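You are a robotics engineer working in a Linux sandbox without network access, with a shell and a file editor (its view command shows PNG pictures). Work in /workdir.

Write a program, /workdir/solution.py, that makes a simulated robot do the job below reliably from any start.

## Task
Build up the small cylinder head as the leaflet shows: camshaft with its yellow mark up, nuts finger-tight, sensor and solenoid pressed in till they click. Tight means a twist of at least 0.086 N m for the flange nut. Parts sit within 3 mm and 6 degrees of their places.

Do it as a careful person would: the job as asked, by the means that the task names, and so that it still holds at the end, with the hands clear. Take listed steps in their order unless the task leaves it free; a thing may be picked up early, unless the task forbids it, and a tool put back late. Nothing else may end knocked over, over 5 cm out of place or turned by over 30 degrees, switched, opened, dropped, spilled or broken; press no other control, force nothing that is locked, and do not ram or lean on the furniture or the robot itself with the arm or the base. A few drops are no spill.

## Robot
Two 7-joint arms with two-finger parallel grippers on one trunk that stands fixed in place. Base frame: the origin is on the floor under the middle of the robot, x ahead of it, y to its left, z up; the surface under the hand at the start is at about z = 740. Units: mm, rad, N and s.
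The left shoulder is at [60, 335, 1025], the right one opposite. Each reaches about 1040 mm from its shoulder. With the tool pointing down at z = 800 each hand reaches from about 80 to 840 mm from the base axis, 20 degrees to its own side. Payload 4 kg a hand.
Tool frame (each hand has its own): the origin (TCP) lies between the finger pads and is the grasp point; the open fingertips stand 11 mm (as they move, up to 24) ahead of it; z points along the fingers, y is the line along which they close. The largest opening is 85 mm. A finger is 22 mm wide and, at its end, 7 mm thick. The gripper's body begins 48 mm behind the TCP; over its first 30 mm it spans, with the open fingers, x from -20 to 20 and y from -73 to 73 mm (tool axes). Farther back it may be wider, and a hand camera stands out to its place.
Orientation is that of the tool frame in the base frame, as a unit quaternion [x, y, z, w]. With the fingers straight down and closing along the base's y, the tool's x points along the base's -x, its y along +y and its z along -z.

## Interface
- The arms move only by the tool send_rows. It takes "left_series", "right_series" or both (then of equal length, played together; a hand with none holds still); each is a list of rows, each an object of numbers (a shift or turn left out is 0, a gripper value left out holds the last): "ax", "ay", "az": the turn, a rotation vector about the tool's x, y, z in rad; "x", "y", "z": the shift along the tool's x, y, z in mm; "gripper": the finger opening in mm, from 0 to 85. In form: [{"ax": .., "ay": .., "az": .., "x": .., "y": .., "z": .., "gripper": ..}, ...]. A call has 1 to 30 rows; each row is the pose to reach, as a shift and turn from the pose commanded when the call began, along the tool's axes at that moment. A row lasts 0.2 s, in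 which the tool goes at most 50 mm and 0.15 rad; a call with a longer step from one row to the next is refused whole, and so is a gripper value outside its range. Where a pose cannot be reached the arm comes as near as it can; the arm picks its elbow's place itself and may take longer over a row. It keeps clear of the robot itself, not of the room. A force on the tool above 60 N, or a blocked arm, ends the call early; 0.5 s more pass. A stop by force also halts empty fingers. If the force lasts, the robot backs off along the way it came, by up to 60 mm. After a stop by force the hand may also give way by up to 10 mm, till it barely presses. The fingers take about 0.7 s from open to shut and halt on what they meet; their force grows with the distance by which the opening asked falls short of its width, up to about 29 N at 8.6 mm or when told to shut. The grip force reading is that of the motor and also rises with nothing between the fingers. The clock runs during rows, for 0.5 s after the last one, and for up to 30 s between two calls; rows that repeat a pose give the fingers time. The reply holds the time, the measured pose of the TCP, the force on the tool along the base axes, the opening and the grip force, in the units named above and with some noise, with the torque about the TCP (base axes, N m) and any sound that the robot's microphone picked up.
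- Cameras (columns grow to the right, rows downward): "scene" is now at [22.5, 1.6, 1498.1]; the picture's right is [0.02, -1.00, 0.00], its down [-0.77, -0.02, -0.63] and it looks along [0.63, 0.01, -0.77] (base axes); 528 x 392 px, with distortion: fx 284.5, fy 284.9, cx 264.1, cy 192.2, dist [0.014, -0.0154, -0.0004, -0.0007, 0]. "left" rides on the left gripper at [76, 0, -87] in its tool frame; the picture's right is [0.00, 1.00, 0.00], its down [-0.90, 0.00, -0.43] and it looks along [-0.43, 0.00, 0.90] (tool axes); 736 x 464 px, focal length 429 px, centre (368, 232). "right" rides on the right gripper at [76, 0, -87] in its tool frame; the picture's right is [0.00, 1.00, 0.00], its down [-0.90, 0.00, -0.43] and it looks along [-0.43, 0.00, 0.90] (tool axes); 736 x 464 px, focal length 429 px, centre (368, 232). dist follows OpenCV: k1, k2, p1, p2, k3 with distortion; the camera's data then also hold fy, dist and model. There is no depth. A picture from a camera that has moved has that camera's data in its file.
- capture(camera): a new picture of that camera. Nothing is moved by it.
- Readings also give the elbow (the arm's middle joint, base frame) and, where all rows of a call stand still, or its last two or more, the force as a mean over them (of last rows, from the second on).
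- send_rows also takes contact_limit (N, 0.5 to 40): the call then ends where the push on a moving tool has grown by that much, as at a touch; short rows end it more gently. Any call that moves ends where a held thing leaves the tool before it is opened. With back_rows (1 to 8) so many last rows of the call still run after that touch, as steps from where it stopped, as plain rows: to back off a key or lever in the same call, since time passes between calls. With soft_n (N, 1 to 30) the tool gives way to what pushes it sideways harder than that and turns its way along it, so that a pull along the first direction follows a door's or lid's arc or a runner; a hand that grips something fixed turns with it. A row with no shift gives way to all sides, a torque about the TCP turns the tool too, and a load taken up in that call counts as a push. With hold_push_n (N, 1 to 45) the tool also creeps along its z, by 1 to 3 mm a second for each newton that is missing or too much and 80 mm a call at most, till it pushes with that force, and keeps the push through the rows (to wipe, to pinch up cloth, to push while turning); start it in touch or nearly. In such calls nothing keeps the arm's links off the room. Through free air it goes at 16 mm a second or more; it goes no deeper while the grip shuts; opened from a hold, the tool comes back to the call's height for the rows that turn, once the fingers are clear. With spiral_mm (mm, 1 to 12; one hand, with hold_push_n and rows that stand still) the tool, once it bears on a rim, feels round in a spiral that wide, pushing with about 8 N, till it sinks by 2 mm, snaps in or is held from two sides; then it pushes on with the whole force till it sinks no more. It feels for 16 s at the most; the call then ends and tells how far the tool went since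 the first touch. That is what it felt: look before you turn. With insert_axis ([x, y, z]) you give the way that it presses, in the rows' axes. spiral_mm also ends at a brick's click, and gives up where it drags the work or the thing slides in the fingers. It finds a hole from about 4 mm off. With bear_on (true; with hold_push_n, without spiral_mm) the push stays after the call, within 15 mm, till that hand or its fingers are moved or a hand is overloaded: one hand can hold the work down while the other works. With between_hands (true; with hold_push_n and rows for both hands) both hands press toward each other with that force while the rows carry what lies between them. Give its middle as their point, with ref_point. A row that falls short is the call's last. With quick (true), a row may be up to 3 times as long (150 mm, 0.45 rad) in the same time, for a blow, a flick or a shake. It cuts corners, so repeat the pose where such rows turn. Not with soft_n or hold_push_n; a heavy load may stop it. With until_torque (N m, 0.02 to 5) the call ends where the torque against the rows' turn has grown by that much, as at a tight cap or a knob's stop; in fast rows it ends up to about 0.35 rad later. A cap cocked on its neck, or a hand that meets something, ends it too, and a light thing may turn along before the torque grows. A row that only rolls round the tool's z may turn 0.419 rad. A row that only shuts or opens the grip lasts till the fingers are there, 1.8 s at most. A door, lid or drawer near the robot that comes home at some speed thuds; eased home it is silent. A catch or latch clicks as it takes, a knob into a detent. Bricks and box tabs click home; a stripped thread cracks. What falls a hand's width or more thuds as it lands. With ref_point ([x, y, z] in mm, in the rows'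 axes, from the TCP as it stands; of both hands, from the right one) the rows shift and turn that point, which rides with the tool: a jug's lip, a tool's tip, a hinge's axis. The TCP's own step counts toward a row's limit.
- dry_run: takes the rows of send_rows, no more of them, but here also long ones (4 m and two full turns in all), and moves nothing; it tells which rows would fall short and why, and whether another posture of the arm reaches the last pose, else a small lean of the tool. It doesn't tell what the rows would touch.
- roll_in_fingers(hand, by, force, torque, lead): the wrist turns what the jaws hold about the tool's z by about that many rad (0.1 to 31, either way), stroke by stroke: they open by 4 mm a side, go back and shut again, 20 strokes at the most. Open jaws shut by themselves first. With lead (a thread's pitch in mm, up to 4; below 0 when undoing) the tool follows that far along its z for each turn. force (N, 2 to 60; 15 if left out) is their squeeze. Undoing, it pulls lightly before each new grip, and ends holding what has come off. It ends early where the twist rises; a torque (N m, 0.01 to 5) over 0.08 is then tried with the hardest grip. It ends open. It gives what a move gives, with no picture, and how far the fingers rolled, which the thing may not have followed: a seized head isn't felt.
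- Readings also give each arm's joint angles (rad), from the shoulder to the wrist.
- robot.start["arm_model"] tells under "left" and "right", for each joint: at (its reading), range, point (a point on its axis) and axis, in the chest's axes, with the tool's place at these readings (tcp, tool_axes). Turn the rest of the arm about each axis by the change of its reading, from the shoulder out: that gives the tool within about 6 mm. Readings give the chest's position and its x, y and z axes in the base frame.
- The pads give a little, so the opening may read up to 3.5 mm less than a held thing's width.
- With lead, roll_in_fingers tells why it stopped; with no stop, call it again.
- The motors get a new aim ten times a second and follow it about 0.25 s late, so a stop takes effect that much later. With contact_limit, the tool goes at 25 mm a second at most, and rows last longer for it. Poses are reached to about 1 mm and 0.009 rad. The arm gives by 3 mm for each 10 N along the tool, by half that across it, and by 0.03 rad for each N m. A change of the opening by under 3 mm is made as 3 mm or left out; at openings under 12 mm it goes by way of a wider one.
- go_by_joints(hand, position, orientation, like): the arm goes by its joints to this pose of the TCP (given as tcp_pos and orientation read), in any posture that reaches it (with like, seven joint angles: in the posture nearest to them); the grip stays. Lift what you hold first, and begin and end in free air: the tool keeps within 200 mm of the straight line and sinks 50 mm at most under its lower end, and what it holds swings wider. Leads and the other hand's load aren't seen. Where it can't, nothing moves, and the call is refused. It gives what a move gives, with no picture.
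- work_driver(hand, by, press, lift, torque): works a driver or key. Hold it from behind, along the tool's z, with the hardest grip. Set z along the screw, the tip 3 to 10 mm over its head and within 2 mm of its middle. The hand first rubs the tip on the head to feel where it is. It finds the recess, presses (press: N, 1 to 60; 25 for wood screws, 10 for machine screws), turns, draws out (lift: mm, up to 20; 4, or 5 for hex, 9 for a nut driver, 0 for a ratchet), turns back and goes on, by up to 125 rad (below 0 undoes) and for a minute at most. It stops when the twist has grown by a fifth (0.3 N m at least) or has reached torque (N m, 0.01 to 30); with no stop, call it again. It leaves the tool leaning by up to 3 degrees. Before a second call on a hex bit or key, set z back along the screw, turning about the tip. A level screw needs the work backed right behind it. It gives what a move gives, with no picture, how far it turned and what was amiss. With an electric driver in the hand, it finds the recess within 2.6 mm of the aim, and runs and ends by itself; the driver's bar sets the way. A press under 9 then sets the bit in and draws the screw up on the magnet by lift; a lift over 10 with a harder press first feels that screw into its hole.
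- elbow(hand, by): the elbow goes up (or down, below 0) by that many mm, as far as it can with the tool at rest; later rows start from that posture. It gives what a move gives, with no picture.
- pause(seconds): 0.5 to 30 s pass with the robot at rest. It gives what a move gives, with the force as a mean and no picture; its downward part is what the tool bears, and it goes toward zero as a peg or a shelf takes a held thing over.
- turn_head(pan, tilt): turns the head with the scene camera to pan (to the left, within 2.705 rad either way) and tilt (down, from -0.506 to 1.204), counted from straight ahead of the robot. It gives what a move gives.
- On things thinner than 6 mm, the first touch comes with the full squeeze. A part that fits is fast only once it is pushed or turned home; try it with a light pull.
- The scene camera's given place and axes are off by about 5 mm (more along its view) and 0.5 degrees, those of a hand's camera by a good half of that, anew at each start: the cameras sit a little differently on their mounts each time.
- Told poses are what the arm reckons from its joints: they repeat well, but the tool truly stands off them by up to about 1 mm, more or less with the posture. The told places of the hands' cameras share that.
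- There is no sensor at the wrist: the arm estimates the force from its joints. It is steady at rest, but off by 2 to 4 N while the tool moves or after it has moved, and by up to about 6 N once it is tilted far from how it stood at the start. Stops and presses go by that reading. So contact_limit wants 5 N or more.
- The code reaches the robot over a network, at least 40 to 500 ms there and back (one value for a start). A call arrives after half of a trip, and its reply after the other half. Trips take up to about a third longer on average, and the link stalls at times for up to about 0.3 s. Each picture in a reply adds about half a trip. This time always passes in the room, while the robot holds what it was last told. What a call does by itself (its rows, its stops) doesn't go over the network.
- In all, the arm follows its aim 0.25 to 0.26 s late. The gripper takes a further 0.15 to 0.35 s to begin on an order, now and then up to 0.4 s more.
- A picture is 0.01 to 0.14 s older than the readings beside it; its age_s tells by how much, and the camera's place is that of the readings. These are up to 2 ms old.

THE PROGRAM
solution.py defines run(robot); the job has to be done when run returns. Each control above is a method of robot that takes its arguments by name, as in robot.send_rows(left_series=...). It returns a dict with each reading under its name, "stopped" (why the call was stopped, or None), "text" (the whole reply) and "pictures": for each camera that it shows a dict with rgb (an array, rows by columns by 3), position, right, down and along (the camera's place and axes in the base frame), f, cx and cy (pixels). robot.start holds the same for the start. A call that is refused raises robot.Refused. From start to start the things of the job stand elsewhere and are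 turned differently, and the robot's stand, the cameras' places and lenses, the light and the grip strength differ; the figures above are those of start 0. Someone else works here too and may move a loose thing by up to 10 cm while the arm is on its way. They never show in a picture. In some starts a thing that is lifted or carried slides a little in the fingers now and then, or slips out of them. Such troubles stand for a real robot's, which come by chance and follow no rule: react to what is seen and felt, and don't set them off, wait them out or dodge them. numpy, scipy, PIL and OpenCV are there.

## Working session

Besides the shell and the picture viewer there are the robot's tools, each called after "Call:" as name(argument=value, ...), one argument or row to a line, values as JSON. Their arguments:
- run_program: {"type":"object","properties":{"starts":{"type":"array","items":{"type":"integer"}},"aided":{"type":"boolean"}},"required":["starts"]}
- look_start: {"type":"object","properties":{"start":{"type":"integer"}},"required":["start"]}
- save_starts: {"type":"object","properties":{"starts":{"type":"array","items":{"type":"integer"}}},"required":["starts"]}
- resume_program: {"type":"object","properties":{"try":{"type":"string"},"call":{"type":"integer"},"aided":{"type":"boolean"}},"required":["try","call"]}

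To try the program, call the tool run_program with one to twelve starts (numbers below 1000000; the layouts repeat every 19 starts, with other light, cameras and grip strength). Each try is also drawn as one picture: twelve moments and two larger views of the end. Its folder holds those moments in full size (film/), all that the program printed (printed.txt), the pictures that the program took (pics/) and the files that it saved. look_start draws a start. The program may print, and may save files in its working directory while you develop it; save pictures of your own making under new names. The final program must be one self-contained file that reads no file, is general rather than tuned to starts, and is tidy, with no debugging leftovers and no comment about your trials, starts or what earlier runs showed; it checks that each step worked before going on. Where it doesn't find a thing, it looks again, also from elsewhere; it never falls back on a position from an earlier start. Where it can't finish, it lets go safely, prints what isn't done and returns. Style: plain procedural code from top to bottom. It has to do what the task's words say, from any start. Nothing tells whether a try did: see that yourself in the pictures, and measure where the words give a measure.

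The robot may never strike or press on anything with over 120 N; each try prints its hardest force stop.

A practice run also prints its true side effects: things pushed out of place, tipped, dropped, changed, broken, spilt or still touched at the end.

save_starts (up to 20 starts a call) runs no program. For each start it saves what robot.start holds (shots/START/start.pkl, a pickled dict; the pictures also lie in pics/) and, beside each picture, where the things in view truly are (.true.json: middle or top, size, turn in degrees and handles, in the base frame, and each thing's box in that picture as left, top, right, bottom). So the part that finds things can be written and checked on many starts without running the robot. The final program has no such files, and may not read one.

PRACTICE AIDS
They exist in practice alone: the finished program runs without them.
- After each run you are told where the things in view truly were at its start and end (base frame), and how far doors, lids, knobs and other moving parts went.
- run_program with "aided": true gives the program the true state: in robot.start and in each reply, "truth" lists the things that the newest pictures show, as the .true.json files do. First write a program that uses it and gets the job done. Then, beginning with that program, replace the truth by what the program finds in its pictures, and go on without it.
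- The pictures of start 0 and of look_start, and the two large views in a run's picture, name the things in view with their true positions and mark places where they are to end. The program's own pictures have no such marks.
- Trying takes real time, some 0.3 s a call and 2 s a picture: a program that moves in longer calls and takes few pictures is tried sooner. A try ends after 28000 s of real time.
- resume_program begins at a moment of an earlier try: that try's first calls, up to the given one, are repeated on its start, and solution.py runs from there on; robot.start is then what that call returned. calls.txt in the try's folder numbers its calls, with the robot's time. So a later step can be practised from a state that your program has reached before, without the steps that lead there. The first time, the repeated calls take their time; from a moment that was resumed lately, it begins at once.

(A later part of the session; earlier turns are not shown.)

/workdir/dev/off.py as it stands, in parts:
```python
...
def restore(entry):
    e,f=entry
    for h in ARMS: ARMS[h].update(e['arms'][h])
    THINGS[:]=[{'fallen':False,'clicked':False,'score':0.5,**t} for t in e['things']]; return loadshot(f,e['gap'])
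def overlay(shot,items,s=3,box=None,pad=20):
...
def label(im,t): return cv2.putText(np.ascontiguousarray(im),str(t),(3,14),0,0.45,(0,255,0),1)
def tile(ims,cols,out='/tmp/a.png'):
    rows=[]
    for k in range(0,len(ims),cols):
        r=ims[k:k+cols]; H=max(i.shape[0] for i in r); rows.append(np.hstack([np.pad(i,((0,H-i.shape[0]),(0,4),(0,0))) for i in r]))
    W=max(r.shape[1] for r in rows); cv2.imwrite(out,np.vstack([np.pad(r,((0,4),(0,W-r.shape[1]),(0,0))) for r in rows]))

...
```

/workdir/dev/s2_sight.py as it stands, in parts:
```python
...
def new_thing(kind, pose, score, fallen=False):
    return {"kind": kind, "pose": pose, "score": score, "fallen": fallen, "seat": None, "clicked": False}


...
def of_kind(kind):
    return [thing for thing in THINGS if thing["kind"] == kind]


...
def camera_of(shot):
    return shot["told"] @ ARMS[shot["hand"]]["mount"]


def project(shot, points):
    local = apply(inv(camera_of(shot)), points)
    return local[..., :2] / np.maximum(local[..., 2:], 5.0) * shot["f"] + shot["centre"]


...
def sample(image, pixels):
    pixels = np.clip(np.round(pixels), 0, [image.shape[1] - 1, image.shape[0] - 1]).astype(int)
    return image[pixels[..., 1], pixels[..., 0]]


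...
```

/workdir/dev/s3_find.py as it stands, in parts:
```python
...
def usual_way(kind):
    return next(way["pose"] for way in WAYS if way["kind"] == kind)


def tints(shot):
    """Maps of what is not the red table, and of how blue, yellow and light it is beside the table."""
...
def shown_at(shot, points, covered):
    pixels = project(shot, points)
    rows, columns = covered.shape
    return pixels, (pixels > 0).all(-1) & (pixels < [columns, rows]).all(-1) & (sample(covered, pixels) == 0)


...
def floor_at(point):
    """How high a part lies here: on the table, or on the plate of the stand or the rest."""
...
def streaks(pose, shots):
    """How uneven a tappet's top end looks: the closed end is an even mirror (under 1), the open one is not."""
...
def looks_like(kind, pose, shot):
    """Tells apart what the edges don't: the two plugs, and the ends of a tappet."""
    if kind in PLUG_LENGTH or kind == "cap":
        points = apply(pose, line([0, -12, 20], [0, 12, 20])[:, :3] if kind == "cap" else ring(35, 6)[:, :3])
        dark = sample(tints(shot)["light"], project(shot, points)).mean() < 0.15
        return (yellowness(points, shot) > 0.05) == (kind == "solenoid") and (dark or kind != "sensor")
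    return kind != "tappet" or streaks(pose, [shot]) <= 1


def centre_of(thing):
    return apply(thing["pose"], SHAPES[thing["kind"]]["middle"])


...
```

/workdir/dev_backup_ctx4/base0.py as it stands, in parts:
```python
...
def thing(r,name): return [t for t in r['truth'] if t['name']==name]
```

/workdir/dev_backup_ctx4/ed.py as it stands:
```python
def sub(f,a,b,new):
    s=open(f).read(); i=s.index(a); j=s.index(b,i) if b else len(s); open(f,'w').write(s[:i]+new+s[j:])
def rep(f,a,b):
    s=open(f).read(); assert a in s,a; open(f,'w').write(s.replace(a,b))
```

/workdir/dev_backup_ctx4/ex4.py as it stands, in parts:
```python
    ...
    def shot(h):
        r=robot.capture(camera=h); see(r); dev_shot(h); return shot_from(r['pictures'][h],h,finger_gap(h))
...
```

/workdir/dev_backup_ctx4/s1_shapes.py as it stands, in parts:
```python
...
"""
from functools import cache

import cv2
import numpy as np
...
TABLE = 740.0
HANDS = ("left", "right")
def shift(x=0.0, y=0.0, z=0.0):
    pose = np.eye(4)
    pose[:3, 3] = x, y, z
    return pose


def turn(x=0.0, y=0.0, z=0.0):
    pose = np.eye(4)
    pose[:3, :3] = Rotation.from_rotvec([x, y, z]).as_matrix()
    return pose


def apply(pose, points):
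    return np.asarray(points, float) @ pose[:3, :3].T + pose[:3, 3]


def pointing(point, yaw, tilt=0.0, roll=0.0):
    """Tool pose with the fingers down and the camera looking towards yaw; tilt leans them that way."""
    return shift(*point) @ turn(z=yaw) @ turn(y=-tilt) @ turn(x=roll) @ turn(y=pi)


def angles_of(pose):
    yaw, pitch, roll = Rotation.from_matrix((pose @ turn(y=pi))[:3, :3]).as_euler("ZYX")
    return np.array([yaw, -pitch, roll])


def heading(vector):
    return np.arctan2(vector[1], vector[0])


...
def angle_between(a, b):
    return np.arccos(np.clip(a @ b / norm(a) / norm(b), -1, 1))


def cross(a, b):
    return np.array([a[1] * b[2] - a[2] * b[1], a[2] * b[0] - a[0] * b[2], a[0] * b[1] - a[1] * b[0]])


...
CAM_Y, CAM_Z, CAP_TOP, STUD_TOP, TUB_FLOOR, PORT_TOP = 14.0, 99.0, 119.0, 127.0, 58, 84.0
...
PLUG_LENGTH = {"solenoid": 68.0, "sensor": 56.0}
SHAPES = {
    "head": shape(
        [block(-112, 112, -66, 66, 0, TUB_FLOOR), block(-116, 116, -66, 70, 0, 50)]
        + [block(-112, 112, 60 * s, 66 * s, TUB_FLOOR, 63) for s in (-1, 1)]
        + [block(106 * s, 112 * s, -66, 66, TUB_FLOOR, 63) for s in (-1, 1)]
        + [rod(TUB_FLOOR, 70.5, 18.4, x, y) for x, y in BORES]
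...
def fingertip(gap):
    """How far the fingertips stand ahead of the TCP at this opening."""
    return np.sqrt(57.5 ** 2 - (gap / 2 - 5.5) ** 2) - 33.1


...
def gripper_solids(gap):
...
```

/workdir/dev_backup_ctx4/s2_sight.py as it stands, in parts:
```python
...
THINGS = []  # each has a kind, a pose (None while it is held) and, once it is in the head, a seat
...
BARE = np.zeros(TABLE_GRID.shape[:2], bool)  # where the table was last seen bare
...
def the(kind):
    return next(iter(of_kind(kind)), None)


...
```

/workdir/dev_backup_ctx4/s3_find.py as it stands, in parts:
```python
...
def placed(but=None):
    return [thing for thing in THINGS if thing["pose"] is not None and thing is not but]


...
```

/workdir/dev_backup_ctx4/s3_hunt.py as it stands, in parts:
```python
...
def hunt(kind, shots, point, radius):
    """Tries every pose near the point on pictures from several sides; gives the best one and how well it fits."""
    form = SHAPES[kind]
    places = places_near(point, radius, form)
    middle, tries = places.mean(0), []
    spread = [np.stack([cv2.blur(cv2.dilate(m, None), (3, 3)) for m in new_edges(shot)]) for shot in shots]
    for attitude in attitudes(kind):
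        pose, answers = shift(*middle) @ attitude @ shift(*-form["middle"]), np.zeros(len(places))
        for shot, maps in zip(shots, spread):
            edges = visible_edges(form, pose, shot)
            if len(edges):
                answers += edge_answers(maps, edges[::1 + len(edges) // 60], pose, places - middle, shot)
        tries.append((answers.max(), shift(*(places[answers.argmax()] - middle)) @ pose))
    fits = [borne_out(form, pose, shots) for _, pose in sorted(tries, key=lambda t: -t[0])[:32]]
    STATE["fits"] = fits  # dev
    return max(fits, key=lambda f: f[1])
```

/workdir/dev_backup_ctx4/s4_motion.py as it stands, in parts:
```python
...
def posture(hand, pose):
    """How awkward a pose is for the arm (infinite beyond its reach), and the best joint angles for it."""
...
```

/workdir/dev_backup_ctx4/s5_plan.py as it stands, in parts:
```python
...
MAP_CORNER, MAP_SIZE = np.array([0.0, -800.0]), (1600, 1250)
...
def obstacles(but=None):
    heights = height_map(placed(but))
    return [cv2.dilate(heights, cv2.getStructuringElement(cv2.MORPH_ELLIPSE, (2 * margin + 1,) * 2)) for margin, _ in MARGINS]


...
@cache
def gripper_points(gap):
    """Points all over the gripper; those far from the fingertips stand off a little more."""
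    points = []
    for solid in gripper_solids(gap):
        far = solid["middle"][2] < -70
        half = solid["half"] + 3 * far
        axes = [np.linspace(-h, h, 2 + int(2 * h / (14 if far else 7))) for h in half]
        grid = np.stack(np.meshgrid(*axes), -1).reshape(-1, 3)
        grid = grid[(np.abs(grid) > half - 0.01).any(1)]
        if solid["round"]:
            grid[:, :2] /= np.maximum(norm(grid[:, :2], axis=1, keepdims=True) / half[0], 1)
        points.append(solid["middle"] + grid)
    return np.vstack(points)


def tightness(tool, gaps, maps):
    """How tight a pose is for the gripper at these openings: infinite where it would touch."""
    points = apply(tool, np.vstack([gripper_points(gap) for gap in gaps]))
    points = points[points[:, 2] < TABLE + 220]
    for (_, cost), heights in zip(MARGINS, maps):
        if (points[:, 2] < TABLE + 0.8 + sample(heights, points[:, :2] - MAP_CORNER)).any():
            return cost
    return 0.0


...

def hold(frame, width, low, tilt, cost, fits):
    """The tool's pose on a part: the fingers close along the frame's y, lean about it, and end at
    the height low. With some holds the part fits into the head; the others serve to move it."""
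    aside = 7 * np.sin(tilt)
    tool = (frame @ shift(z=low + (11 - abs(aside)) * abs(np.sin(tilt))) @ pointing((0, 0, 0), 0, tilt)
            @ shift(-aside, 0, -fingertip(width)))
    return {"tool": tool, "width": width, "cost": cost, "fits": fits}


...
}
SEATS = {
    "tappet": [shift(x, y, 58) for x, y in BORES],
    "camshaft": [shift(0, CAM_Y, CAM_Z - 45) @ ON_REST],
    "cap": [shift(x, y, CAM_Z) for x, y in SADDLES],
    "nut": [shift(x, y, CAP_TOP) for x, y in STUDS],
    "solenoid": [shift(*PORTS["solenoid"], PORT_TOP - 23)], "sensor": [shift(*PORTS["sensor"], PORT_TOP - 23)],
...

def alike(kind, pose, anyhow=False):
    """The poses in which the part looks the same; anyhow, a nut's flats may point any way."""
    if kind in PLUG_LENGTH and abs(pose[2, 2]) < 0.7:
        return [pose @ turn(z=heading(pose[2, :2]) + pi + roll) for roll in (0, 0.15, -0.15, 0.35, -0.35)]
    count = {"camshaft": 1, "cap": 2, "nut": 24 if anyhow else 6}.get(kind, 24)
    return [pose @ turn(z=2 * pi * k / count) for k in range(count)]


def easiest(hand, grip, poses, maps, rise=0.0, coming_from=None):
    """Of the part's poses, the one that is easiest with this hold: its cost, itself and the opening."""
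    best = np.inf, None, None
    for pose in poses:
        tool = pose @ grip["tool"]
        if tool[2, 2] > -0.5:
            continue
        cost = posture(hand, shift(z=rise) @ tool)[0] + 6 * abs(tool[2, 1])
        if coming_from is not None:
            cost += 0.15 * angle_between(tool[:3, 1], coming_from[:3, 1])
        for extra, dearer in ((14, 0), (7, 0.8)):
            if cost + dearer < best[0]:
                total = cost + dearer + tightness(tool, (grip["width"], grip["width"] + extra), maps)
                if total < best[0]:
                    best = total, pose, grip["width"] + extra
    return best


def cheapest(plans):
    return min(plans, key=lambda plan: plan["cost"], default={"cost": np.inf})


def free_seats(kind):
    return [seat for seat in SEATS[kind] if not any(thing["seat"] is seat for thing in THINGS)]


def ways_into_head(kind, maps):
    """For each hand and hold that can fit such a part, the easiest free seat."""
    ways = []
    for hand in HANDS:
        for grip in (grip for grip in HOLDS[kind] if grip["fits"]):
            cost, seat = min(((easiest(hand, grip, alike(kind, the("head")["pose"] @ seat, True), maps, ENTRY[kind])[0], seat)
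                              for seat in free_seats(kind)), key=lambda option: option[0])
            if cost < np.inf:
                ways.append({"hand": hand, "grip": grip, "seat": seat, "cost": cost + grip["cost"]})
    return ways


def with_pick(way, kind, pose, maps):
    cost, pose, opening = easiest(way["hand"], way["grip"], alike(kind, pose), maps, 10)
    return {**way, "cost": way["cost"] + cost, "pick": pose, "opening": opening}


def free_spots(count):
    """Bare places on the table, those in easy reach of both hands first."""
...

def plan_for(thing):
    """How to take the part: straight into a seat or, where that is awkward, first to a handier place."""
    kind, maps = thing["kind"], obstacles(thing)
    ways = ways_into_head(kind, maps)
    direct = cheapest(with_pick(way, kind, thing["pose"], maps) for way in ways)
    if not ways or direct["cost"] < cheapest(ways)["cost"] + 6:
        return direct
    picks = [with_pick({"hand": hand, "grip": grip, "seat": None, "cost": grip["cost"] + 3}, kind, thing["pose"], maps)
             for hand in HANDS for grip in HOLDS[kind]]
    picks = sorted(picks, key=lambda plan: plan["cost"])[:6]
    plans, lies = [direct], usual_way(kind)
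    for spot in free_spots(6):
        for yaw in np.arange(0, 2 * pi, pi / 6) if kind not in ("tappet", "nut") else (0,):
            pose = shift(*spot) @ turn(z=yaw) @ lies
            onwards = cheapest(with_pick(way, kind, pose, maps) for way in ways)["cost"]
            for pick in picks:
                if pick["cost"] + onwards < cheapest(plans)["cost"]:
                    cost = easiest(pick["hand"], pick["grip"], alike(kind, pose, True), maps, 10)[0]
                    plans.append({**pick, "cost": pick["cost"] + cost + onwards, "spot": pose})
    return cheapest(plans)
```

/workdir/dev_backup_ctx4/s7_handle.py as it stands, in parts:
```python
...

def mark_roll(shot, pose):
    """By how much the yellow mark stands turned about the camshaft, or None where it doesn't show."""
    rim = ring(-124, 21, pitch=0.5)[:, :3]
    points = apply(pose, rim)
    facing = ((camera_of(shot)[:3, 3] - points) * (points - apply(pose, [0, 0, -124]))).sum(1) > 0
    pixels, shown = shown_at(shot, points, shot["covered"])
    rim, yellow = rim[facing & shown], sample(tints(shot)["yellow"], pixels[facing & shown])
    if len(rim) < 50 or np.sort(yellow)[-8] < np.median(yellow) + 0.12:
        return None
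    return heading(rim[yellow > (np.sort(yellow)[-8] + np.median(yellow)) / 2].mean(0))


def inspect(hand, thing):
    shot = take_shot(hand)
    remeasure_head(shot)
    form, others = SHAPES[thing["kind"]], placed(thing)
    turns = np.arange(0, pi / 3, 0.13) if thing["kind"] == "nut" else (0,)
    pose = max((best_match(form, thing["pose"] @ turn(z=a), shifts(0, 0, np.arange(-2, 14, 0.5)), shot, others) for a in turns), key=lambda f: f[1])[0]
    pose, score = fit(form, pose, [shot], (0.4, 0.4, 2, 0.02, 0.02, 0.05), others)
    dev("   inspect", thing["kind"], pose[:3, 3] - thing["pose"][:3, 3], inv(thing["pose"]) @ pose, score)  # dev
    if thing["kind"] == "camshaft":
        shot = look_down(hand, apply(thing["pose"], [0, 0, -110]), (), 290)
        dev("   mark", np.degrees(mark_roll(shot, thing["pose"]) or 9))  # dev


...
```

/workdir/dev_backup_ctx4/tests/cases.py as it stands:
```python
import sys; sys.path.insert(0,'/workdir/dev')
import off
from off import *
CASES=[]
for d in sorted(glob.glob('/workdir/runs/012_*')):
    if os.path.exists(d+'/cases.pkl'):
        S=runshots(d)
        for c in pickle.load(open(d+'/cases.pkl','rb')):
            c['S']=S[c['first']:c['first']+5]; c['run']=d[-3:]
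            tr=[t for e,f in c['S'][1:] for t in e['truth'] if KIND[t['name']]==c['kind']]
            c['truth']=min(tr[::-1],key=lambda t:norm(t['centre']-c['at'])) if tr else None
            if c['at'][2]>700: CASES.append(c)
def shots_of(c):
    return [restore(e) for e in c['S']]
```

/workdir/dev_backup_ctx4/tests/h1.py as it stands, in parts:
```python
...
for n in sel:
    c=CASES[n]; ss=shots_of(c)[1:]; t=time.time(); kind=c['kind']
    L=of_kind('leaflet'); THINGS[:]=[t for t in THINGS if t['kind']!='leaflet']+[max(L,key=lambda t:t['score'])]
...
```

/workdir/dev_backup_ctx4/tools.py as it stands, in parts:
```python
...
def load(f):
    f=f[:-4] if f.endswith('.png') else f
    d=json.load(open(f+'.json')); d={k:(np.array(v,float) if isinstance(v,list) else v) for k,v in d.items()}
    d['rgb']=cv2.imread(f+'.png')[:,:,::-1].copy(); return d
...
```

View /tmp/a.png

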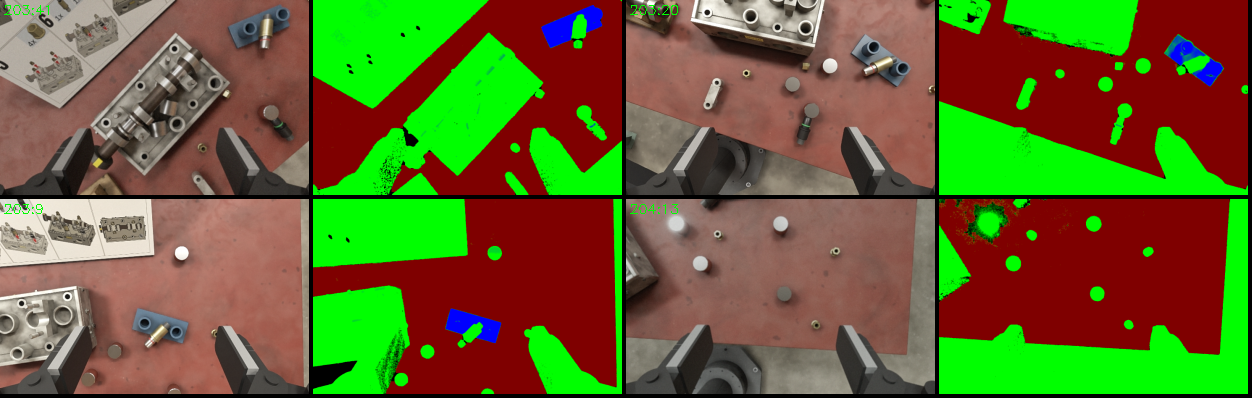

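```bash
cd /workdir/dev; python3 - <<'E'
from ed import *
rep('s3_find.py','streaks(pose, [shot]) <= 1','streaks(pose, [shot]) < 1')
sub('s5_plan.py','def hold(frame','SEATS = {','''def hold(frame, width, low, tilt, cost, fits=False, ahead=0.0):
    """The tool's pose on a part: the fingers close along the frame's y, lean about it, and end at
    the height low. With some holds the part fits into the head; the others serve to move it."""
    aside = 7 * np.sin(tilt)
    tool = (frame @ shift(ahead, 0, low + (11 - abs(aside)) * abs(np.sin(tilt))) @ pointing((0, 0, 0), 0, tilt)
            @ shift(-aside, 0, -fingertip(width)))
    return {"tool": tool, "width": width, "cost": cost, "fits": fits}


def pinches(frame, width, leans, depths, asides, cost):
    """Holds from any side, with the fingertips by each depth past the frame's origin and by each aside off it."""
    return [{"tool": frame @ pointing((0, 0, 0), 0, lean) @ shift(aside, 0, depth - fingertip(width)), "width": width,
             "cost": cost + abs(aside) / 6 + (max(depths) - depth) / 6, "fits": False}
            for lean in leans for depth in depths for aside in asides]


def plug_holds():
    holds = []
    for yaw, way in ((0, 1), (pi, -1)):
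        for lean in (0.95, 0.8, 0.45, 0, -0.45):
            frame = shift(z=38 - 14 * min(lean, 0)) @ turn(y=-pi / 2) @ shift(z=-12) @ turn(z=yaw)
            for low in (2, 6) if abs(lean) < 0.5 else (2,):
                holds.append(hold(frame, 23, low, -way * lean, low / 6 + abs(lean - 0.8) / 2, way > 0 and lean > 0.7))
    return holds + pinches(shift(z=35), 23, ALL_ROUND, (4,), (0,), 2)


TILTS, ALL_ROUND, ON_END = (0, 0.25, -0.25, 0.5, -0.5, 0.78, -0.78), np.arange(-11, 13) * pi / 12, turn(x=pi / 2)
HOLDS = {
    "tappet": [hold(np.eye(4), 30, 15.5, tilt, 25 * abs(tilt), True) for tilt in (0, 0.15, -0.15)]
    + pinches(shift(z=12), 30, ALL_ROUND, (4, 9), (-7, 0, 7), 0)
    + pinches(shift(z=12) @ ON_END, 24, (0,), (-4, 4), (-8, 0, 8), 1),
    "camshaft": [hold(shift(z=-6) @ turn(z=pi + roll) @ turn(y=-pi / 2) @ turn(z=yaw), 23, -10, tilt, 6 * abs(tilt), True)
                 for yaw in (0, pi) for roll in (0, 0.2, -0.2) for tilt in (0, 0.2, -0.2)],
    "cap": [hold(np.eye(4), 66, 5, tilt, 4 * abs(tilt), abs(tilt) < 0.6) for tilt in TILTS]
    + pinches(shift(z=10), 66, ALL_ROUND, (3, 6), (-6, 0, 6), 1)
    + [grip for y in (-20, 0, 20) for frame, width in ((turn(z=pi / 2), 18), (ON_END, 20))[:1 + bool(y)]
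       for grip in pinches(shift(0, y, 11) @ frame, width, ALL_ROUND[1::2], (3,), (0,), 1 + abs(y) / 20)],
    "nut": [hold(np.eye(4), 13, 3.2, tilt, abs(tilt) + abs(ahead) / 5, tilt == ahead == 0, ahead)
            for tilt in TILTS for ahead in ((0, 6, -6) if abs(tilt) < 0.3 else (0,))]
    + [hold(turn(z=roll), 14.5, 3.5, way * pi / 2, 2 - depth / 3, ahead=way * depth)
       for roll in np.arange(4) * pi / 12 for way in (1, -1) for depth in (3.5, 5.5)]
    + pinches(shift(z=3), 17, ALL_ROUND[np.abs(ALL_ROUND) > 1.5], (3.5, 5.5), (-5, 0, 5), 3)
    + pinches(shift(z=6) @ ON_END, 12, np.arange(4) * pi / 12, (0, 4), (-6, 0, 6), 1),
    "solenoid": plug_holds(), "sensor": plug_holds(),
}
''')
sub('s5_plan.py','def alike(','def cheapest','''def alike(kind, pose, anyhow=False):
    """The poses in which the part looks the same; anyhow, a nut's flats may point any way."""
    count = {"camshaft": 1, "cap": 2, "nut": 24 if anyhow else 6}.get(kind, 24)
    if count == 24 and abs(pose[2, 2]) < 0.95:
        pose = pose @ turn(z=heading(pose[2, :2]) + pi)
    return [pose @ turn(z=2 * pi * k / count) for k in range(count)]


def failures_near(hand, tool):
    """How often the hand has failed about here; tries with the tool turned another way count less."""
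    return sum(1 if angle_between(pose[:3, 0], tool[:3, 0]) < 0.6 else 0.4
               for other, pose in FAILED if other == hand and norm(pose[:3, 3] - tool[:3, 3]) < 30)


def easiest(hand, grip, poses, maps, rise=0.0, coming_from=None):
    """Of the part's poses, the one that is easiest with this hold: its cost, itself and the opening."""
    best = np.inf, None, None
    for pose in poses:
        tool = pose @ grip["tool"]
        if tool[2, 2] > -0.5 or 6 * abs(tool[2, 1]) > min(best[0], 3.6):
            continue
        cost = posture(hand, shift(z=rise) @ tool)[0] + 6 * abs(tool[2, 1]) + 5 * failures_near(hand, tool)
        if coming_from is not None:
            cost += 0.15 * angle_between(tool[:3, 1], coming_from[:3, 1])
        for extra, dearer in ((14, 0), (7, 0.8)):
            if cost + dearer < best[0]:
                total = cost + dearer + tightness(tool, (grip["width"], grip["width"] + extra), maps)
                if total < best[0]:
                    best = total, pose, grip["width"] + extra
    return best


''')
sub('s5_plan.py','def plan_for(',None,'''def landing(kind, grip):
    """How a part in this hold comes down on the table, as nearly the usual way up as the hand can lean:
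    its pose about the spot, by what angle it then has to tip over, and how far it has to fall."""
    usual, form = usual_way(kind), SHAPES[kind]
    up = usual[2, :3] @ grip["tool"][:3, :3]
    if kind in PLUG_LENGTH:
        along = grip["tool"][2, :3]
        up = along * along[2] - [0, 0, 1]
    tool = pointing((0, 0, 0), 0, np.clip(np.arctan2(-up[0], -up[2]) * (abs(up[1]) < 0.8), -1, 1))
    pose = tool @ inv(grip["tool"])
    axis = 2 * (abs(usual[2, 2]) < 0.5)
    level = turn(z=heading(usual[:3, axis or 1]) - heading(pose[:3, axis or 1]))
    lowest = apply(pose, form["corners"])[:, 2].min()
    fall = max(0, lowest + 1.5 - apply(tool, gripper_points(grip["width"]))[:, 2].min())
    pose = level @ shift(*-apply(pose, form["middle"])[:2], fall - lowest) @ pose
    return pose, angle_between(tool[2, :3], up), fall


def landings(kind, grip, spot):
    turns = {"tappet": 24, "nut": 24, "cap": 2}.get(kind, 1)
    return [spot @ turn(z=2 * pi * k / turns) @ pose for pose in landing(kind, grip)[:1] for k in range(turns)]


def plan_to_move(thing, ways):
    """How to lay the part, the usual way up or nearer to that, on a bare spot from where one of these ways is easy."""
    kind, maps, picks = thing["kind"], obstacles(thing), []
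    for grip in HOLDS[kind]:
        _, tips, fall = landing(kind, grip)
        cost = grip["cost"] + 3 + 3 * tips + 12 * (tips > 0.62) + fall / 2
        picks += [with_pick({"hand": hand, "grip": grip, "seat": None, "cost": cost}, kind, thing["pose"], maps) for hand in HANDS]
    picks = [pick for hand in HANDS for pick in sorted((p for p in picks if p["hand"] == hand), key=lambda p: p["cost"])[:4]]
    plans = []
    for place in free_spots(6):
        for yaw in np.arange(0, 2 * pi, pi / 6) if kind not in ("tappet", "nut") else (0,):
            spot = shift(*place) @ turn(z=yaw)
            pose = spot @ landing(kind, HOLDS[kind][0])[0]
            if sample(maps[-1], apply(pose, SHAPES[kind]["points"])[:, :2] - MAP_CORNER).any():
                continue
            onwards = cheapest(with_pick(way, kind, pose, maps) for way in ways)["cost"] if ways else 0.0
            for pick in picks:
                if pick["cost"] + onwards < cheapest(plans)["cost"]:
                    cost = easiest(pick["hand"], pick["grip"], landings(kind, pick["grip"], spot), maps, 10)[0]
                    plans.append({**pick, "cost": pick["cost"] + cost + onwards, "spot": spot})
    return {**cheapest(plans), "thing": thing}


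def plan_for(thing):
    """How to take the part: straight into a seat or, where that is awkward, first to a handier place."""
    kind, maps = thing["kind"], obstacles(thing)
    ways = ways_into_head(kind, maps)
    askew = kind in ("tappet", "cap", "nut") and thing["pose"][2, 2] < 0.995
    direct = {**cheapest(with_pick(way, kind, thing["pose"], maps) for way in ways if not askew), "thing": thing}
    if not ways or direct["cost"] < cheapest(ways)["cost"] + 6:
        return direct
    return cheapest([direct, plan_to_move(thing, ways)])


''')
E
cat > tests/p1.py <<'E'
import sys; sys.path.insert(0,'/workdir/dev/tests')
from cases import *
res=pickle.load(open('/tmp/hunt_all.pkl','rb'))
def prepare(n):
    c=CASES[n]; restore(c['S'][1]); BARE[:]=np.unpackbits(c['S'][1][0]['bare'])[:BARE.size].reshape(BARE.shape)
    L=of_kind('leaflet'); THINGS[:]=[t for t in placed() if t['kind']!='leaflet']+[max(L,key=lambda t:t['score'])]
    for t in THINGS:
        if t['seat'] is not None: t['seat']=min(SEATS[t['kind']],key=lambda s:norm(s-t['seat']))
    THINGS.append(new_thing(c['kind'],res[n],0.5,True)); return THINGS[-1]
if __name__=='__main__':
  for n in (range(int(sys.argv[1]),len(CASES),2) if len(sys.argv)==2 else map(int,sys.argv[2:])):
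    c=CASES[n]; t=prepare(n); t0=time.time()
    if c['kind']=='camshaft': t['pose']=t['pose']@turn(z=pi)
    p=plan_for(t); o=''
    if p['cost']<np.inf:
        o='%s w%s open %s tool %s'%(p['hand'],p['grip']['width'],p['opening'],np.degrees(angles_of(p['pick']@p['grip']['tool'])[1:]).round())
        o+=' direct' if p['seat'] is not None else ' tips %.2f fall %.1f'%landing(c['kind'],p['grip'])[1:]
    print(n,c['kind'],'z%d tilt %d'%(c['at'][2],c['truth']['tilt']),apply(inv(the('head')['pose']),c['at'])[:2].round(),'cost %.1f'%p['cost'],o,'%.0fs'%(time.time()-t0),flush=True)
E
(python3 tests/p1.py 0 > /tmp/d0.txt 2>&1 &  python3 tests/p1.py 1 > /tmp/d1.txt 2>&1; wait); cat /tmp/d0.txt /tmp/d1.txt | sort -n
```

```text
0 nut z804 tilt 0 [-24.  46.] cost inf  0s
1 nut z809 tilt 16 [54. 56.] cost inf  0s
2 nut z805 tilt 90 [83. 46.] cost inf  0s
3 nut z748 tilt 101 [41. 96.] cost inf  0s
4 sensor z752 tilt 93 [167. -62.] cost 5.1 right w23 open 37 tool [2. 0.] tips 0.00 fall 0.0 0s
5 cap z749 tilt 90 [-151.  -61.] cost 22.8 right w20 open 34 tool [-0.  1.] tips 1.57 fall 0.0 1s
6 tappet z755 tilt 90 [201. -55.] cost 6.0 right w30 open 44 tool [16.  0.] tips 0.31 fall 0.0 1s
7 tappet z752 tilt 180 [-142.   23.] cost 3.0 right w30 open 44 tool [-1.  1.] direct 0s
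8 tappet z755 tilt 90 [131.  49.] cost 26.1 right w24 open 38 tool [-30.  -1.] tips 1.57 fall 0.0 1s
9 camshaft z758 tilt 10 [-29. 110.] cost inf  1s
10 nut z748 tilt 101 [-138.  198.] cost inf  0s
11 tappet z755 tilt 90 [-199.  -93.] cost 5.9 right w30 open 44 tool [-46.   0.] tips 0.00 fall 0.1 1s
12 tappet z821 tilt 64 [-80.  14.] cost 28.8 right w24 open 38 tool [27. 30.] tips 1.57 fall 0.0 1s
13 tappet z755 tilt 90 [-150. -118.] cost 12.4 right w30 open 37 tool [ 1. -0.] tips 0.57 fall 1.0 1s
14 camshaft z846 tilt 22 [-11.  11.] cost 0.0 left w23 open 37 tool [-6. -0.] direct 0s
15 nut z748 tilt 90 [108. -91.] cost 25.8 right w12 open 26 tool [  8. -15.] tips 1.57 fall 0.0 0s
16 tappet z752 tilt 0 [ 137. -177.] cost 2.0 right w30 open 44 tool [-0. -0.] direct 0s
17 tappet z813 tilt 90 [-30. -22.] cost 24.9 right w24 open 38 tool [ 0. -2.] tips 1.57 fall 0.0 1s
18 tappet z813 tilt 90 [  5. -14.] cost 11.5 right w30 open 44 tool [ 1. 15.] tips 0.57 fall 1.0 1s
19 camshaft z839 tilt 7 [-16.  14.] cost 0.0 right w23 open 37 tool [ 0. -0.] direct 0s
20 tappet z752 tilt 0 [279. 267.] cost 2.2 right w30 open 44 tool [-1. -0.] direct 0s
21 nut z809 tilt 30 [64. 55.] cost inf  0s
22 nut z748 tilt 101 [ 68. 128.] cost inf  0s
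23 nut z748 tilt 90 [97. 85.] cost 24.5 right w12 open 26 tool [-29.   6.] tips 1.57 fall 0.0 0s
24 sensor z830 tilt 20 [ 93. -21.] cost 3.3 left w23 open 37 tool [ 27. -11.] direct 0s
25 tappet z752 tilt 0 [-137.  108.] cost 2.8 left w30 open 44 tool [ 0. -2.] direct 0s
26 nut z747 tilt 90 [-221.  -83.] cost 9.0 right w14.5 open 28.5 tool [-6. 13.] tips 0.57 fall 0.0 0s
27 nut z804 tilt 0 [-61. -34.] cost 7.4 left w13 open 27 tool [16.  3.] tips 0.00 fall 0.0 0s
28 nut z804 tilt 0 [-86. -29.] cost 8.3 left w13 open 20 tool [27.  0.] tips 0.00 fall 0.0 0s
29 nut z804 tilt 0 [-72. -24.] cost inf  0s
30 nut z747 tilt 90 [177.  69.] cost 8.7 right w14.5 open 28.5 tool [-0.  4.] tips 0.57 fall 0.0 0s
31 tappet z752 tilt 0 [ -60. -152.] cost 2.0 left w30 open 44 tool [ 1. -0.] direct 0s
32 nut z810 tilt 0 [108.  44.] cost 2.7 right w13 open 27 tool [-0.  1.] direct 0s
33 nut z804 tilt 6 [-47. -50.] cost 6.8 left w13 open 20 tool [8. 1.] tips 0.00 fall 0.0 0s
34 nut z804 tilt 0 [74. 43.] cost inf  0s
35 nut z746 tilt 0 [-156.   -4.] cost 2.7 left w13 open 27 tool [0. 0.] direct 0s
36 tappet z752 tilt 0 [-194.  -34.] cost 2.0 right w30 open 44 tool [-1. -0.] direct 0s
37 tappet z824 tilt 59 [-83.   9.] cost 27.7 right w24 open 38 tool [-13.  32.] tips 1.57 fall 0.0 1s
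38 tappet z752 tilt 0 [-119. -146.] cost 2.1 right w30 open 44 tool [-0.  0.] direct 0s
39 nut z805 tilt 90 [-79. -33.] cost inf  0s
40 nut z747 tilt 90 [ -42. -147.] cost inf  0s
41 nut z805 tilt 90 [-47. -28.] cost inf  0s
42 nut z748 tilt 101 [-60. -86.] cost 9.0 left w14.5 open 28.5 tool [1. 1.] tips 0.57 fall 0.0 0s
```

```bash
cd /workdir/dev; cat > tests/p2.py <<'E'
import sys; sys.path.insert(0,'/workdir/dev/tests')
from p1 import *
ims=[]
for n in map(int,sys.argv[1:]):
    c=CASES[n]; t=prepare(n); maps=obstacles(t); m=centre_of(t); low=apply(t['pose'],SHAPES[c['kind']]['corners'])[:,2].min()-TABLE
    ok=[]
    for yaw in np.arange(24)*pi/12:
      for tilt in (0,.25,-.25,.5,-.5,.75,-.75,1,-1):
        for roll in (0,.25,-.25,.5,-.5):
          for aside in (0,7,-7):
            T=pointing(m,yaw,tilt,roll)@shift(aside,0,1-fingertip(14))
            if tightness(T,(14,20),maps)<np.inf: ok.append((abs(tilt),abs(roll),abs(aside)))
    print(n,'low %.1f'%low,len(ok),sorted(set(ok),key=lambda o:o[0]+2*o[1]+o[2]/30)[:5],[(x['kind'],round(norm(centre_of(x)-m))) for x in placed(t) if norm(centre_of(x)-m)<45])
    s=restore(c['S'][0]); u=project(s,m).astype(int); r=70
    im=overlay(s,[],s=1.4,box=np.clip(np.r_[u-r,u+r],0,[736,464,736,464])); ims.append(label(cv2.circle(im,(98,98),18,(0,255,0)),n))
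tile(ims,6)
E
python3 tests/p2.py 0 1 2 3 10 21 22 29 34 39 40 41
```

```text
0 low 57.8 0 [] []
1 low 61.7 6 [(0.25, 0, 7)] []
2 low 59.0 0 [] []
3 low -4.0 46 [(0.25, 0, 0), (0.25, 0, 7), (0, 0.25, 0), (0, 0.25, 7), (0.5, 0, 7)] []
10 low -0.8 40 [(0, 0, 7), (0.25, 0, 7), (0, 0.25, 7), (0.25, 0.25, 7)] [('sensor', 30)]
21 low 60.9 14 [(0.25, 0, 7), (0.25, 0.25, 7), (1, 0.25, 7), (1, 0.5, 7)] []
22 low 0.4 211 [(0, 0, 0), (0, 0, 7), (0.25, 0, 0), (0.25, 0, 7), (0, 0.25, 0)] [('tappet', 39)]
29 low 58.6 2 [(1, 0, 7)] [('tappet', 41)]
34 low 58.8 0 [] [('tappet', 30)]
39 low 55.8 58 [(0, 0, 7), (0.25, 0, 0), (0.25, 0, 7), (0, 0.25, 0), (0, 0.25, 7)] []
40 low 1.0 16 [(0, 0, 0), (0, 0, 7), (0, 0.25, 0), (0, 0.25, 7), (0.25, 0.25, 0)] [('solenoid', 29), ('tappet', 36)]
41 low 57.1 6 [(0.25, 0, 7)] []
```

View /tmp/a.png

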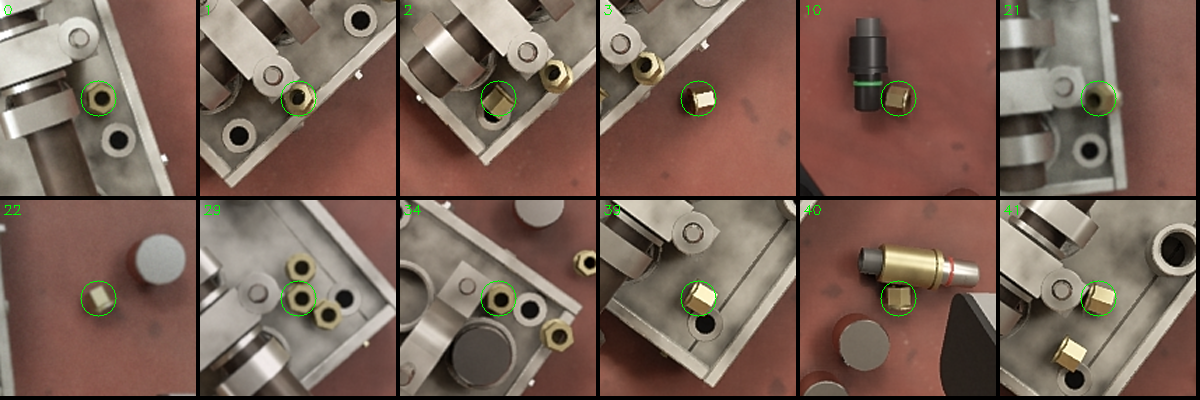

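```bash
cd /workdir/dev; python3 - <<'E'
from ed import *
rep('s1_shapes.py','from functools import cache\n','from functools import cache\nfrom itertools import product\n')
sub('s5_plan.py','@cache\ndef gripper_points','def tightness','''def skin(solid, pitch, thicker=0.0):
    """Points all over the solid's surface."""
    half = solid["half"] + thicker
    grid = np.stack(np.meshgrid(*[np.linspace(-h, h, 2 + int(2 * h / pitch)) for h in half]), -1).reshape(-1, 3)
    grid = grid[(np.abs(grid) > half - 0.01).any(1)]
    if solid["round"]:
        grid[:, :2] /= np.maximum(norm(grid[:, :2], axis=1, keepdims=True) / half[0], 1)
    return solid["middle"] + grid


@cache
def gripper_points(gap):
    """Points all over the gripper; those far from the fingertips stand off a little more."""
    return np.vstack([skin(solid, 14, 3) if solid["middle"][2] < -70 else skin(solid, 7) for solid in gripper_solids(gap)])


''')
sub('s5_plan.py','def hold(frame','SEATS = {','''def hold(frame, width, low, tilt, cost):
    """The tool's pose on a part: the fingers close along the frame's y, lean about it, and end at the height low."""
    aside = 7 * np.sin(tilt)
    tool = (frame @ shift(z=low + (11 - abs(aside)) * abs(np.sin(tilt))) @ pointing((0, 0, 0), 0, tilt)
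            @ shift(-aside, 0, -fingertip(width)))
    return {"tool": tool, "width": width, "cost": cost}


# The holds with which the parts fit into the head.
PLUG_HOLDS = [hold(shift(z=38) @ turn(y=-pi / 2) @ shift(z=-12) @ turn(z=yaw), 23, 2, -way * lean, lean / 2)
              for yaw, way in ((0, 1), (pi, -1)) for lean in (0.8, 0.95)]
HOLDS = {
    "tappet": [hold(np.eye(4), 30, 15.5, tilt, 25 * abs(tilt)) for tilt in (0, 0.15, -0.15)],
    "camshaft": [hold(shift(z=-6) @ turn(z=pi + roll) @ turn(y=-pi / 2) @ turn(z=yaw), 23, -10, tilt, 6 * abs(tilt))
                 for yaw in (0, pi) for roll in (0, 0.2, -0.2, 0.4, -0.4) for tilt in (0, 0.2, -0.2)],
    "cap": [hold(np.eye(4), 66, 5, tilt, 4 * abs(tilt)) for tilt in (0, 0.25, -0.25, 0.5, -0.5)],
    "nut": [hold(np.eye(4), 13, 3.2, 0, 0)],
    "solenoid": PLUG_HOLDS, "sensor": PLUG_HOLDS,
}
''')
rep('s5_plan.py','for grip in (grip for grip in HOLDS[kind] if grip["fits"]):','for grip in HOLDS[kind]:')
rep('s5_plan.py','''def with_pick(way, kind, pose, maps):
    cost, pose, opening = easiest(way["hand"], way["grip"], alike(kind, pose), maps, 10)''','''def with_pick(way, poses, maps):
    cost, pose, opening = easiest(way["hand"], way["grip"], poses, maps, 10)''')
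sub('s5_plan.py','def landing(',None,'''def long_axis(kind, pose):
    return pose[:3, 1 if kind == "cap" else 2]


def other_holds(thing, maps):
    """Holds from every side that has room, however the part lies; they serve only to move it."""
    pose, holds = thing["pose"], []
    axis = long_axis(thing["kind"], pose)
    points = apply(pose, np.vstack([skin(solid, 2) for solid in SHAPES[thing["kind"]]["solids"]]))
    yaws = heading(axis if abs(axis[2]) < 0.95 else pose[:3, 0]) + np.arange(24) * pi / 12
    for yaw, tilt, aside, depth in product(yaws, np.linspace(-1, 1, 9), (0, 4.5, -4.5, 8.5, -8.5), (-2, 1, 4, 8)):
        tips = pointing(centre_of(thing), yaw, tilt) @ shift(aside, 0, depth)
        local = apply(inv(tips), points)
        local = local[(np.abs(local[:, 0]) < 12.5) & (local[:, 2] < 0)]
        low, high = local[:, 1].min(), local[:, 1].max()
        width = round(high - low)
        if width > 70 or local[:, 2].min() < -42:
            continue
        tool = tips @ shift(0, (low + high) / 2, -fingertip(width))
        if tightness(tool, (width, width + 7), maps[:1]) < np.inf:
            contacts = [local[np.abs(local[:, 1] - side) < 0.5][:, ::2] for side in (low, high)]
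            length = min(norm(np.ptp(contact, axis=0)) for contact in contacts)
            skew = norm(contacts[0].mean(0) - contacts[1].mean(0)) / width
            cost = 4 * (length < 8) + 25 * skew + abs(aside) / 12 + 0.04 * (8 - depth) ** 2
            holds.append({"tool": inv(pose) @ tool, "width": width, "cost": cost})
    return holds


def landing(kind, grip):
    """How a part in this hold comes down on the table, as nearly the usual way up as the hand can lean:
    its pose about the spot, by what angle it then has to tip over, and how far it has to fall."""
    usual, form = usual_way(kind), SHAPES[kind]
    up, along = usual[2, :3] @ grip["tool"][:3, :3], grip["tool"][2, :3]
    if kind in PLUG_LENGTH:
        up = along * along[2] - [0, 0, 1.0001]
    tool = pointing((0, 0, 0), 0, np.clip(np.arctan2(-up[0], -up[2]) * (abs(up[1]) < 0.8), -1, 1))
    pose = tool @ inv(grip["tool"])
    lowest = apply(pose, form["corners"])[:, 2].min()
    fall = max(0, lowest + 1.5 - apply(tool, gripper_points(grip["width"]))[:, 2].min())
    yaw = heading(long_axis(kind, usual)) - heading(long_axis(kind, pose))
    return turn(z=yaw) @ shift(*-apply(pose, form["middle"])[:2], fall - lowest) @ pose, angle_between(tool[2, :3], up), fall


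def landings(kind, grip, spot):
    count, pose = {"tappet": 24, "nut": 24, "cap": 2}.get(kind, 1), landing(kind, grip)[0]
    return [spot @ turn(z=2 * pi * k / count) @ pose for k in range(count)]


def plan_to_move(thing, ways):
    """How to lay the part, the usual way up or nearer to that, on a bare spot from where one of these ways is easy."""
    kind, maps, picks, plans = thing["kind"], obstacles(thing), [], []
    for grip in other_holds(thing, maps) + HOLDS[kind]:
        _, tips_by, fall = landing(kind, grip)
        cost = grip["cost"] + 3 + 3 * tips_by + 12 * (tips_by > 0.62) + fall / 2
        picks += [with_pick({"hand": hand, "grip": grip, "seat": None, "cost": cost}, [thing["pose"]], maps) for hand in HANDS]
    picks = [pick for hand in HANDS for pick in sorted((p for p in picks if p["hand"] == hand), key=lambda p: p["cost"])[:8]]
    for place, yaw in product(free_spots(6), np.arange(12) * pi / 6 if kind not in ("tappet", "nut") else (0,)):
        spot = shift(*place) @ turn(z=yaw)
        pose = spot @ usual_way(kind)
        if sample(maps[-1], apply(pose, SHAPES[kind]["points"])[:, :2] - MAP_CORNER).any():
            continue
        onwards = cheapest(with_pick(way, alike(kind, pose), maps) for way in ways)["cost"] if ways else 0.0
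        for pick in picks:
            if pick["cost"] + onwards < cheapest(plans)["cost"]:
                cost = easiest(pick["hand"], pick["grip"], landings(kind, pick["grip"], spot), maps, 10)[0]
                plans.append({**pick, "cost": pick["cost"] + cost + onwards, "spot": spot})
    return {**cheapest(plans), "thing": thing}


def plan_for(thing):
    """How to take the part: straight into a seat or, where that is awkward, first to a handier place."""
    kind, maps = thing["kind"], obstacles(thing)
    ways = ways_into_head(kind, maps)
    poses = [] if kind in ("tappet", "cap", "nut") and thing["pose"][2, 2] < 0.995 else alike(kind, thing["pose"])
    direct = {**cheapest(with_pick(way, poses, maps) for way in ways), "thing": thing}
    if not ways or direct["cost"] < cheapest(ways)["cost"] + 6:
        return direct
    return cheapest([direct, plan_to_move(thing, ways)])


''')
sub('s3_hunt.py','    return max(fits, key=lambda f: f[1])',None,'''    pose, score = max(fits, key=lambda f: f[1])
    return brought_to_rest(kind, right_way_round(kind, pose, shots)), score


def mark_roll(shot, pose):
    """By how much the yellow mark stands turned about the camshaft, or None where it doesn't show."""
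    angles = np.arange(-pi, pi, 0.005)
    outwards = np.stack([np.cos(angles), np.sin(angles), 0 * angles], 1)
    points = apply(pose, 21 * outwards + np.multiply.outer([-126, -124, -122], [0, 0, 1])[:, None])
    towards = camera_of(shot)[:3, 3] - points[1]
    pixels, shown = shown_at(shot, points, shot["covered"])
    shown = shown.all(0) & ((towards * (outwards @ pose[:3, :3].T)).sum(1) > 0.3 * norm(towards, axis=1))
    if shown.sum() < 300:
        return None
    yellow = cv2.remap(tints(shot)["yellow"], np.float32(pixels[:, shown]), None, cv2.INTER_LINEAR).mean(0)
    plain, full = np.median(yellow), np.sort(yellow)[-25]
    weights = np.clip(2 * (yellow - plain) / max(full - plain, 0.01) - 0.5, 0, 1)
    return heading(weights @ outwards[shown]) if full > plain + 0.15 else None


def right_way_round(kind, pose, shots):
    """Settles what the edges leave open: which end of a tappet is closed, and where the camshaft's mark is."""
    if kind == "tappet":
        return min((pose, pose @ shift(z=24) @ turn(x=pi)), key=lambda option: streaks(option, shots))
    if kind == "camshaft":
        rolls = [roll for roll in (mark_roll(shot, pose) for shot in shots) if roll is not None]
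        return pose @ turn(z=heading([np.cos(rolls).sum(), np.sin(rolls).sum()]))
    return pose


def brought_to_rest(kind, pose):
    """Sets a part that stands about upright quite upright, and one that about touches a floor onto it."""
    form = SHAPES[kind]
    if abs(pose[2, 2]) > 0.997:
        middle = shift(*apply(pose, form["middle"]))
        pose = middle @ turn(*cross(pose[:3, 2] * np.sign(pose[2, 2]), [0, 0, 1])) @ inv(middle) @ pose
    lowest = apply(pose, form["points"])[:, 2].min() - TABLE
    above = min((lowest - floor for floor in (floor_at(pose[:3, 3]), TUB_FLOOR)), key=abs)
    return shift(z=-above) @ pose if -5 < above < 1.5 else pose


''')
sub('s7_handle.py','def mark_roll(','def inspect(','')
rep('tests/p1.py',"res[n],0.5,True)","brought_to_rest(c['kind'],right_way_round(c['kind'],res[n],ss)),0.5,True)")
rep('tests/p1.py',"c=CASES[n]; restore(c['S'][1]);","c=CASES[n]; ss=shots_of(c)[1:];")
rep('tests/p1.py',"    if c['kind']=='camshaft': t['pose']=t['pose']@turn(z=pi)\n","")
rep('tests/p1.py',"'z%d tilt %d'%(c['at'][2],c['truth']['tilt'])","'z%d tilt %d/%.0f'%(c['at'][2],c['truth']['tilt'],np.degrees(np.arccos(min(1,t['pose'][2,0 if c['kind']=='camshaft' else 2]))))")
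E
(python3 tests/p1.py 0 > /tmp/d0.txt 2>&1 &  python3 tests/p1.py 1 > /tmp/d1.txt 2>&1; wait); cat /tmp/d0.txt /tmp/d1.txt | sort -n | grep -v "tilt 0/0.*direct"
```

```text
0 nut z804 tilt 0/0 [-24.  46.] cost 16.7 right w13 open 20 tool [-57.   0.] tips 0.00 fall 0.0 1s
1 nut z809 tilt 16/15 [54. 56.] cost 12.1 left w14 open 28 tool [14.  0.] tips 0.05 fall 5.5 1s
2 nut z805 tilt 90/103 [83. 46.] cost 39.6 left w18 open 32 tool [14.  0.] tips 1.67 fall 0.0 1s
3 nut z748 tilt 101/70 [41. 96.] cost 17.8 right w16 open 23 tool [-14.   0.] tips 0.47 fall 0.5 2s
4 sensor z752 tilt 93/92 [167. -62.] cost 4.2 left w57 open 71 tool [43. -0.] tips 0.03 fall 0.0 3s
5 cap z749 tilt 90/89 [-151.  -61.] cost 19.4 left w56 open 70 tool [29.  0.] tips 0.53 fall 0.0 2s
6 tappet z755 tilt 90/89 [201. -55.] cost 7.1 right w30 open 44 tool [14.  0.] tips 0.31 fall 0.0 4s
7 tappet z752 tilt 180/180 [-142.   23.] cost 22.6 left w30 open 44 tool [43. -0.] tips 1.39 fall 0.0 2s
8 tappet z755 tilt 90/89 [131.  49.] cost 24.5 right w25 open 39 tool [-14.   0.] tips 1.55 fall 0.0 2s
9 camshaft z758 tilt 10/10 [-29. 110.] cost 7.7 left w23 open 30 tool [-10.  13.] direct 2s
10 nut z748 tilt 101/101 [-138.  198.] cost 21.9 right w16 open 30 tool [14.  0.] tips 0.51 fall 7.4 1s
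11 tappet z755 tilt 90/89 [-199.  -93.] cost 7.4 right w30 open 44 tool [0. 0.] tips 0.55 fall 0.0 3s
12 tappet z821 tilt 64/63 [-80.  14.] cost 28.2 right w30 open 44 tool [-29.   0.] tips 1.04 fall 0.0 2s
13 tappet z755 tilt 90/89 [-150. -118.] cost 9.5 right w30 open 37 tool [43.  0.] tips 0.00 fall 1.4 2s
14 camshaft z846 tilt 22/23 [-11.  11.] cost 2.3 left w23 open 37 tool [-6. 11.] direct 0s
15 nut z748 tilt 90/105 [108. -91.] cost 29.6 right w19 open 33 tool [29.  0.] tips 0.85 fall 0.0 2s
17 tappet z813 tilt 90/88 [-30. -22.] cost 26.0 right w25 open 39 tool [0. 0.] tips 1.53 fall 0.0 2s
18 tappet z813 tilt 90/89 [  5. -14.] cost 10.0 right w30 open 44 tool [-0.  0.] tips 0.55 fall 0.0 2s
19 camshaft z839 tilt 7/7 [-16.  14.] cost 0.8 right w23 open 37 tool [0. 7.] direct 0s
21 nut z809 tilt 30/31 [64. 55.] cost 19.4 left w14 open 28 tool [14.  0.] tips 0.14 fall 3.9 1s
22 nut z748 tilt 101/100 [ 68. 128.] cost 29.3 left w13 open 27 tool [0. 0.] tips 1.75 fall 0.0 1s
23 nut z748 tilt 90/85 [97. 85.] cost 27.2 right w13 open 27 tool [-14.   0.] tips 1.48 fall 0.0 1s
24 sensor z830 tilt 20/19 [ 93. -21.] cost 3.4 left w23 open 37 tool [-27.  11.] direct 0s
26 nut z747 tilt 90/84 [-221.  -83.] cost 10.7 right w13 open 27 tool [0. 0.] tips 0.46 fall 0.0 2s
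27 nut z804 tilt 0/0 [-61. -34.] cost 7.7 left w13 open 27 tool [14.  0.] tips 0.00 fall 0.0 1s
28 nut z804 tilt 0/0 [-86. -29.] cost 9.4 right w14 open 21 tool [-57.   0.] tips 0.00 fall 0.0 1s
29 nut z804 tilt 0/0 [-72. -24.] cost 10.0 right w14 open 28 tool [-57.   0.] tips 0.00 fall 0.0 1s
30 nut z747 tilt 90/90 [177.  69.] cost 10.1 right w13 open 27 tool [14.  0.] tips 0.32 fall 0.0 2s
33 nut z804 tilt 6/6 [-47. -50.] cost 8.5 left w14 open 21 tool [29. -0.] tips 0.02 fall 0.0 2s
34 nut z804 tilt 0/0 [74. 43.] cost inf  1s
37 tappet z824 tilt 59/59 [-83.   9.] cost 21.2 right w36 open 50 tool [-14.   0.] tips 0.49 fall 1.4 2s
39 nut z805 tilt 90/87 [-79. -33.] cost 11.0 right w13 open 27 tool [14.  0.] tips 0.27 fall 0.0 1s
40 nut z747 tilt 90/98 [ -42. -147.] cost 29.3 right w17 open 31 tool [14.  0.] tips 0.52 fall 4.1 1s
41 nut z805 tilt 90/86 [-47. -28.] cost 14.4 right w17 open 24 tool [14.  0.] tips 0.26 fall 1.2 1s
42 nut z748 tilt 101/91 [-60. -86.] cost 9.0 left w13 open 27 tool [0. 0.] tips 0.59 fall 0.0 1s
```

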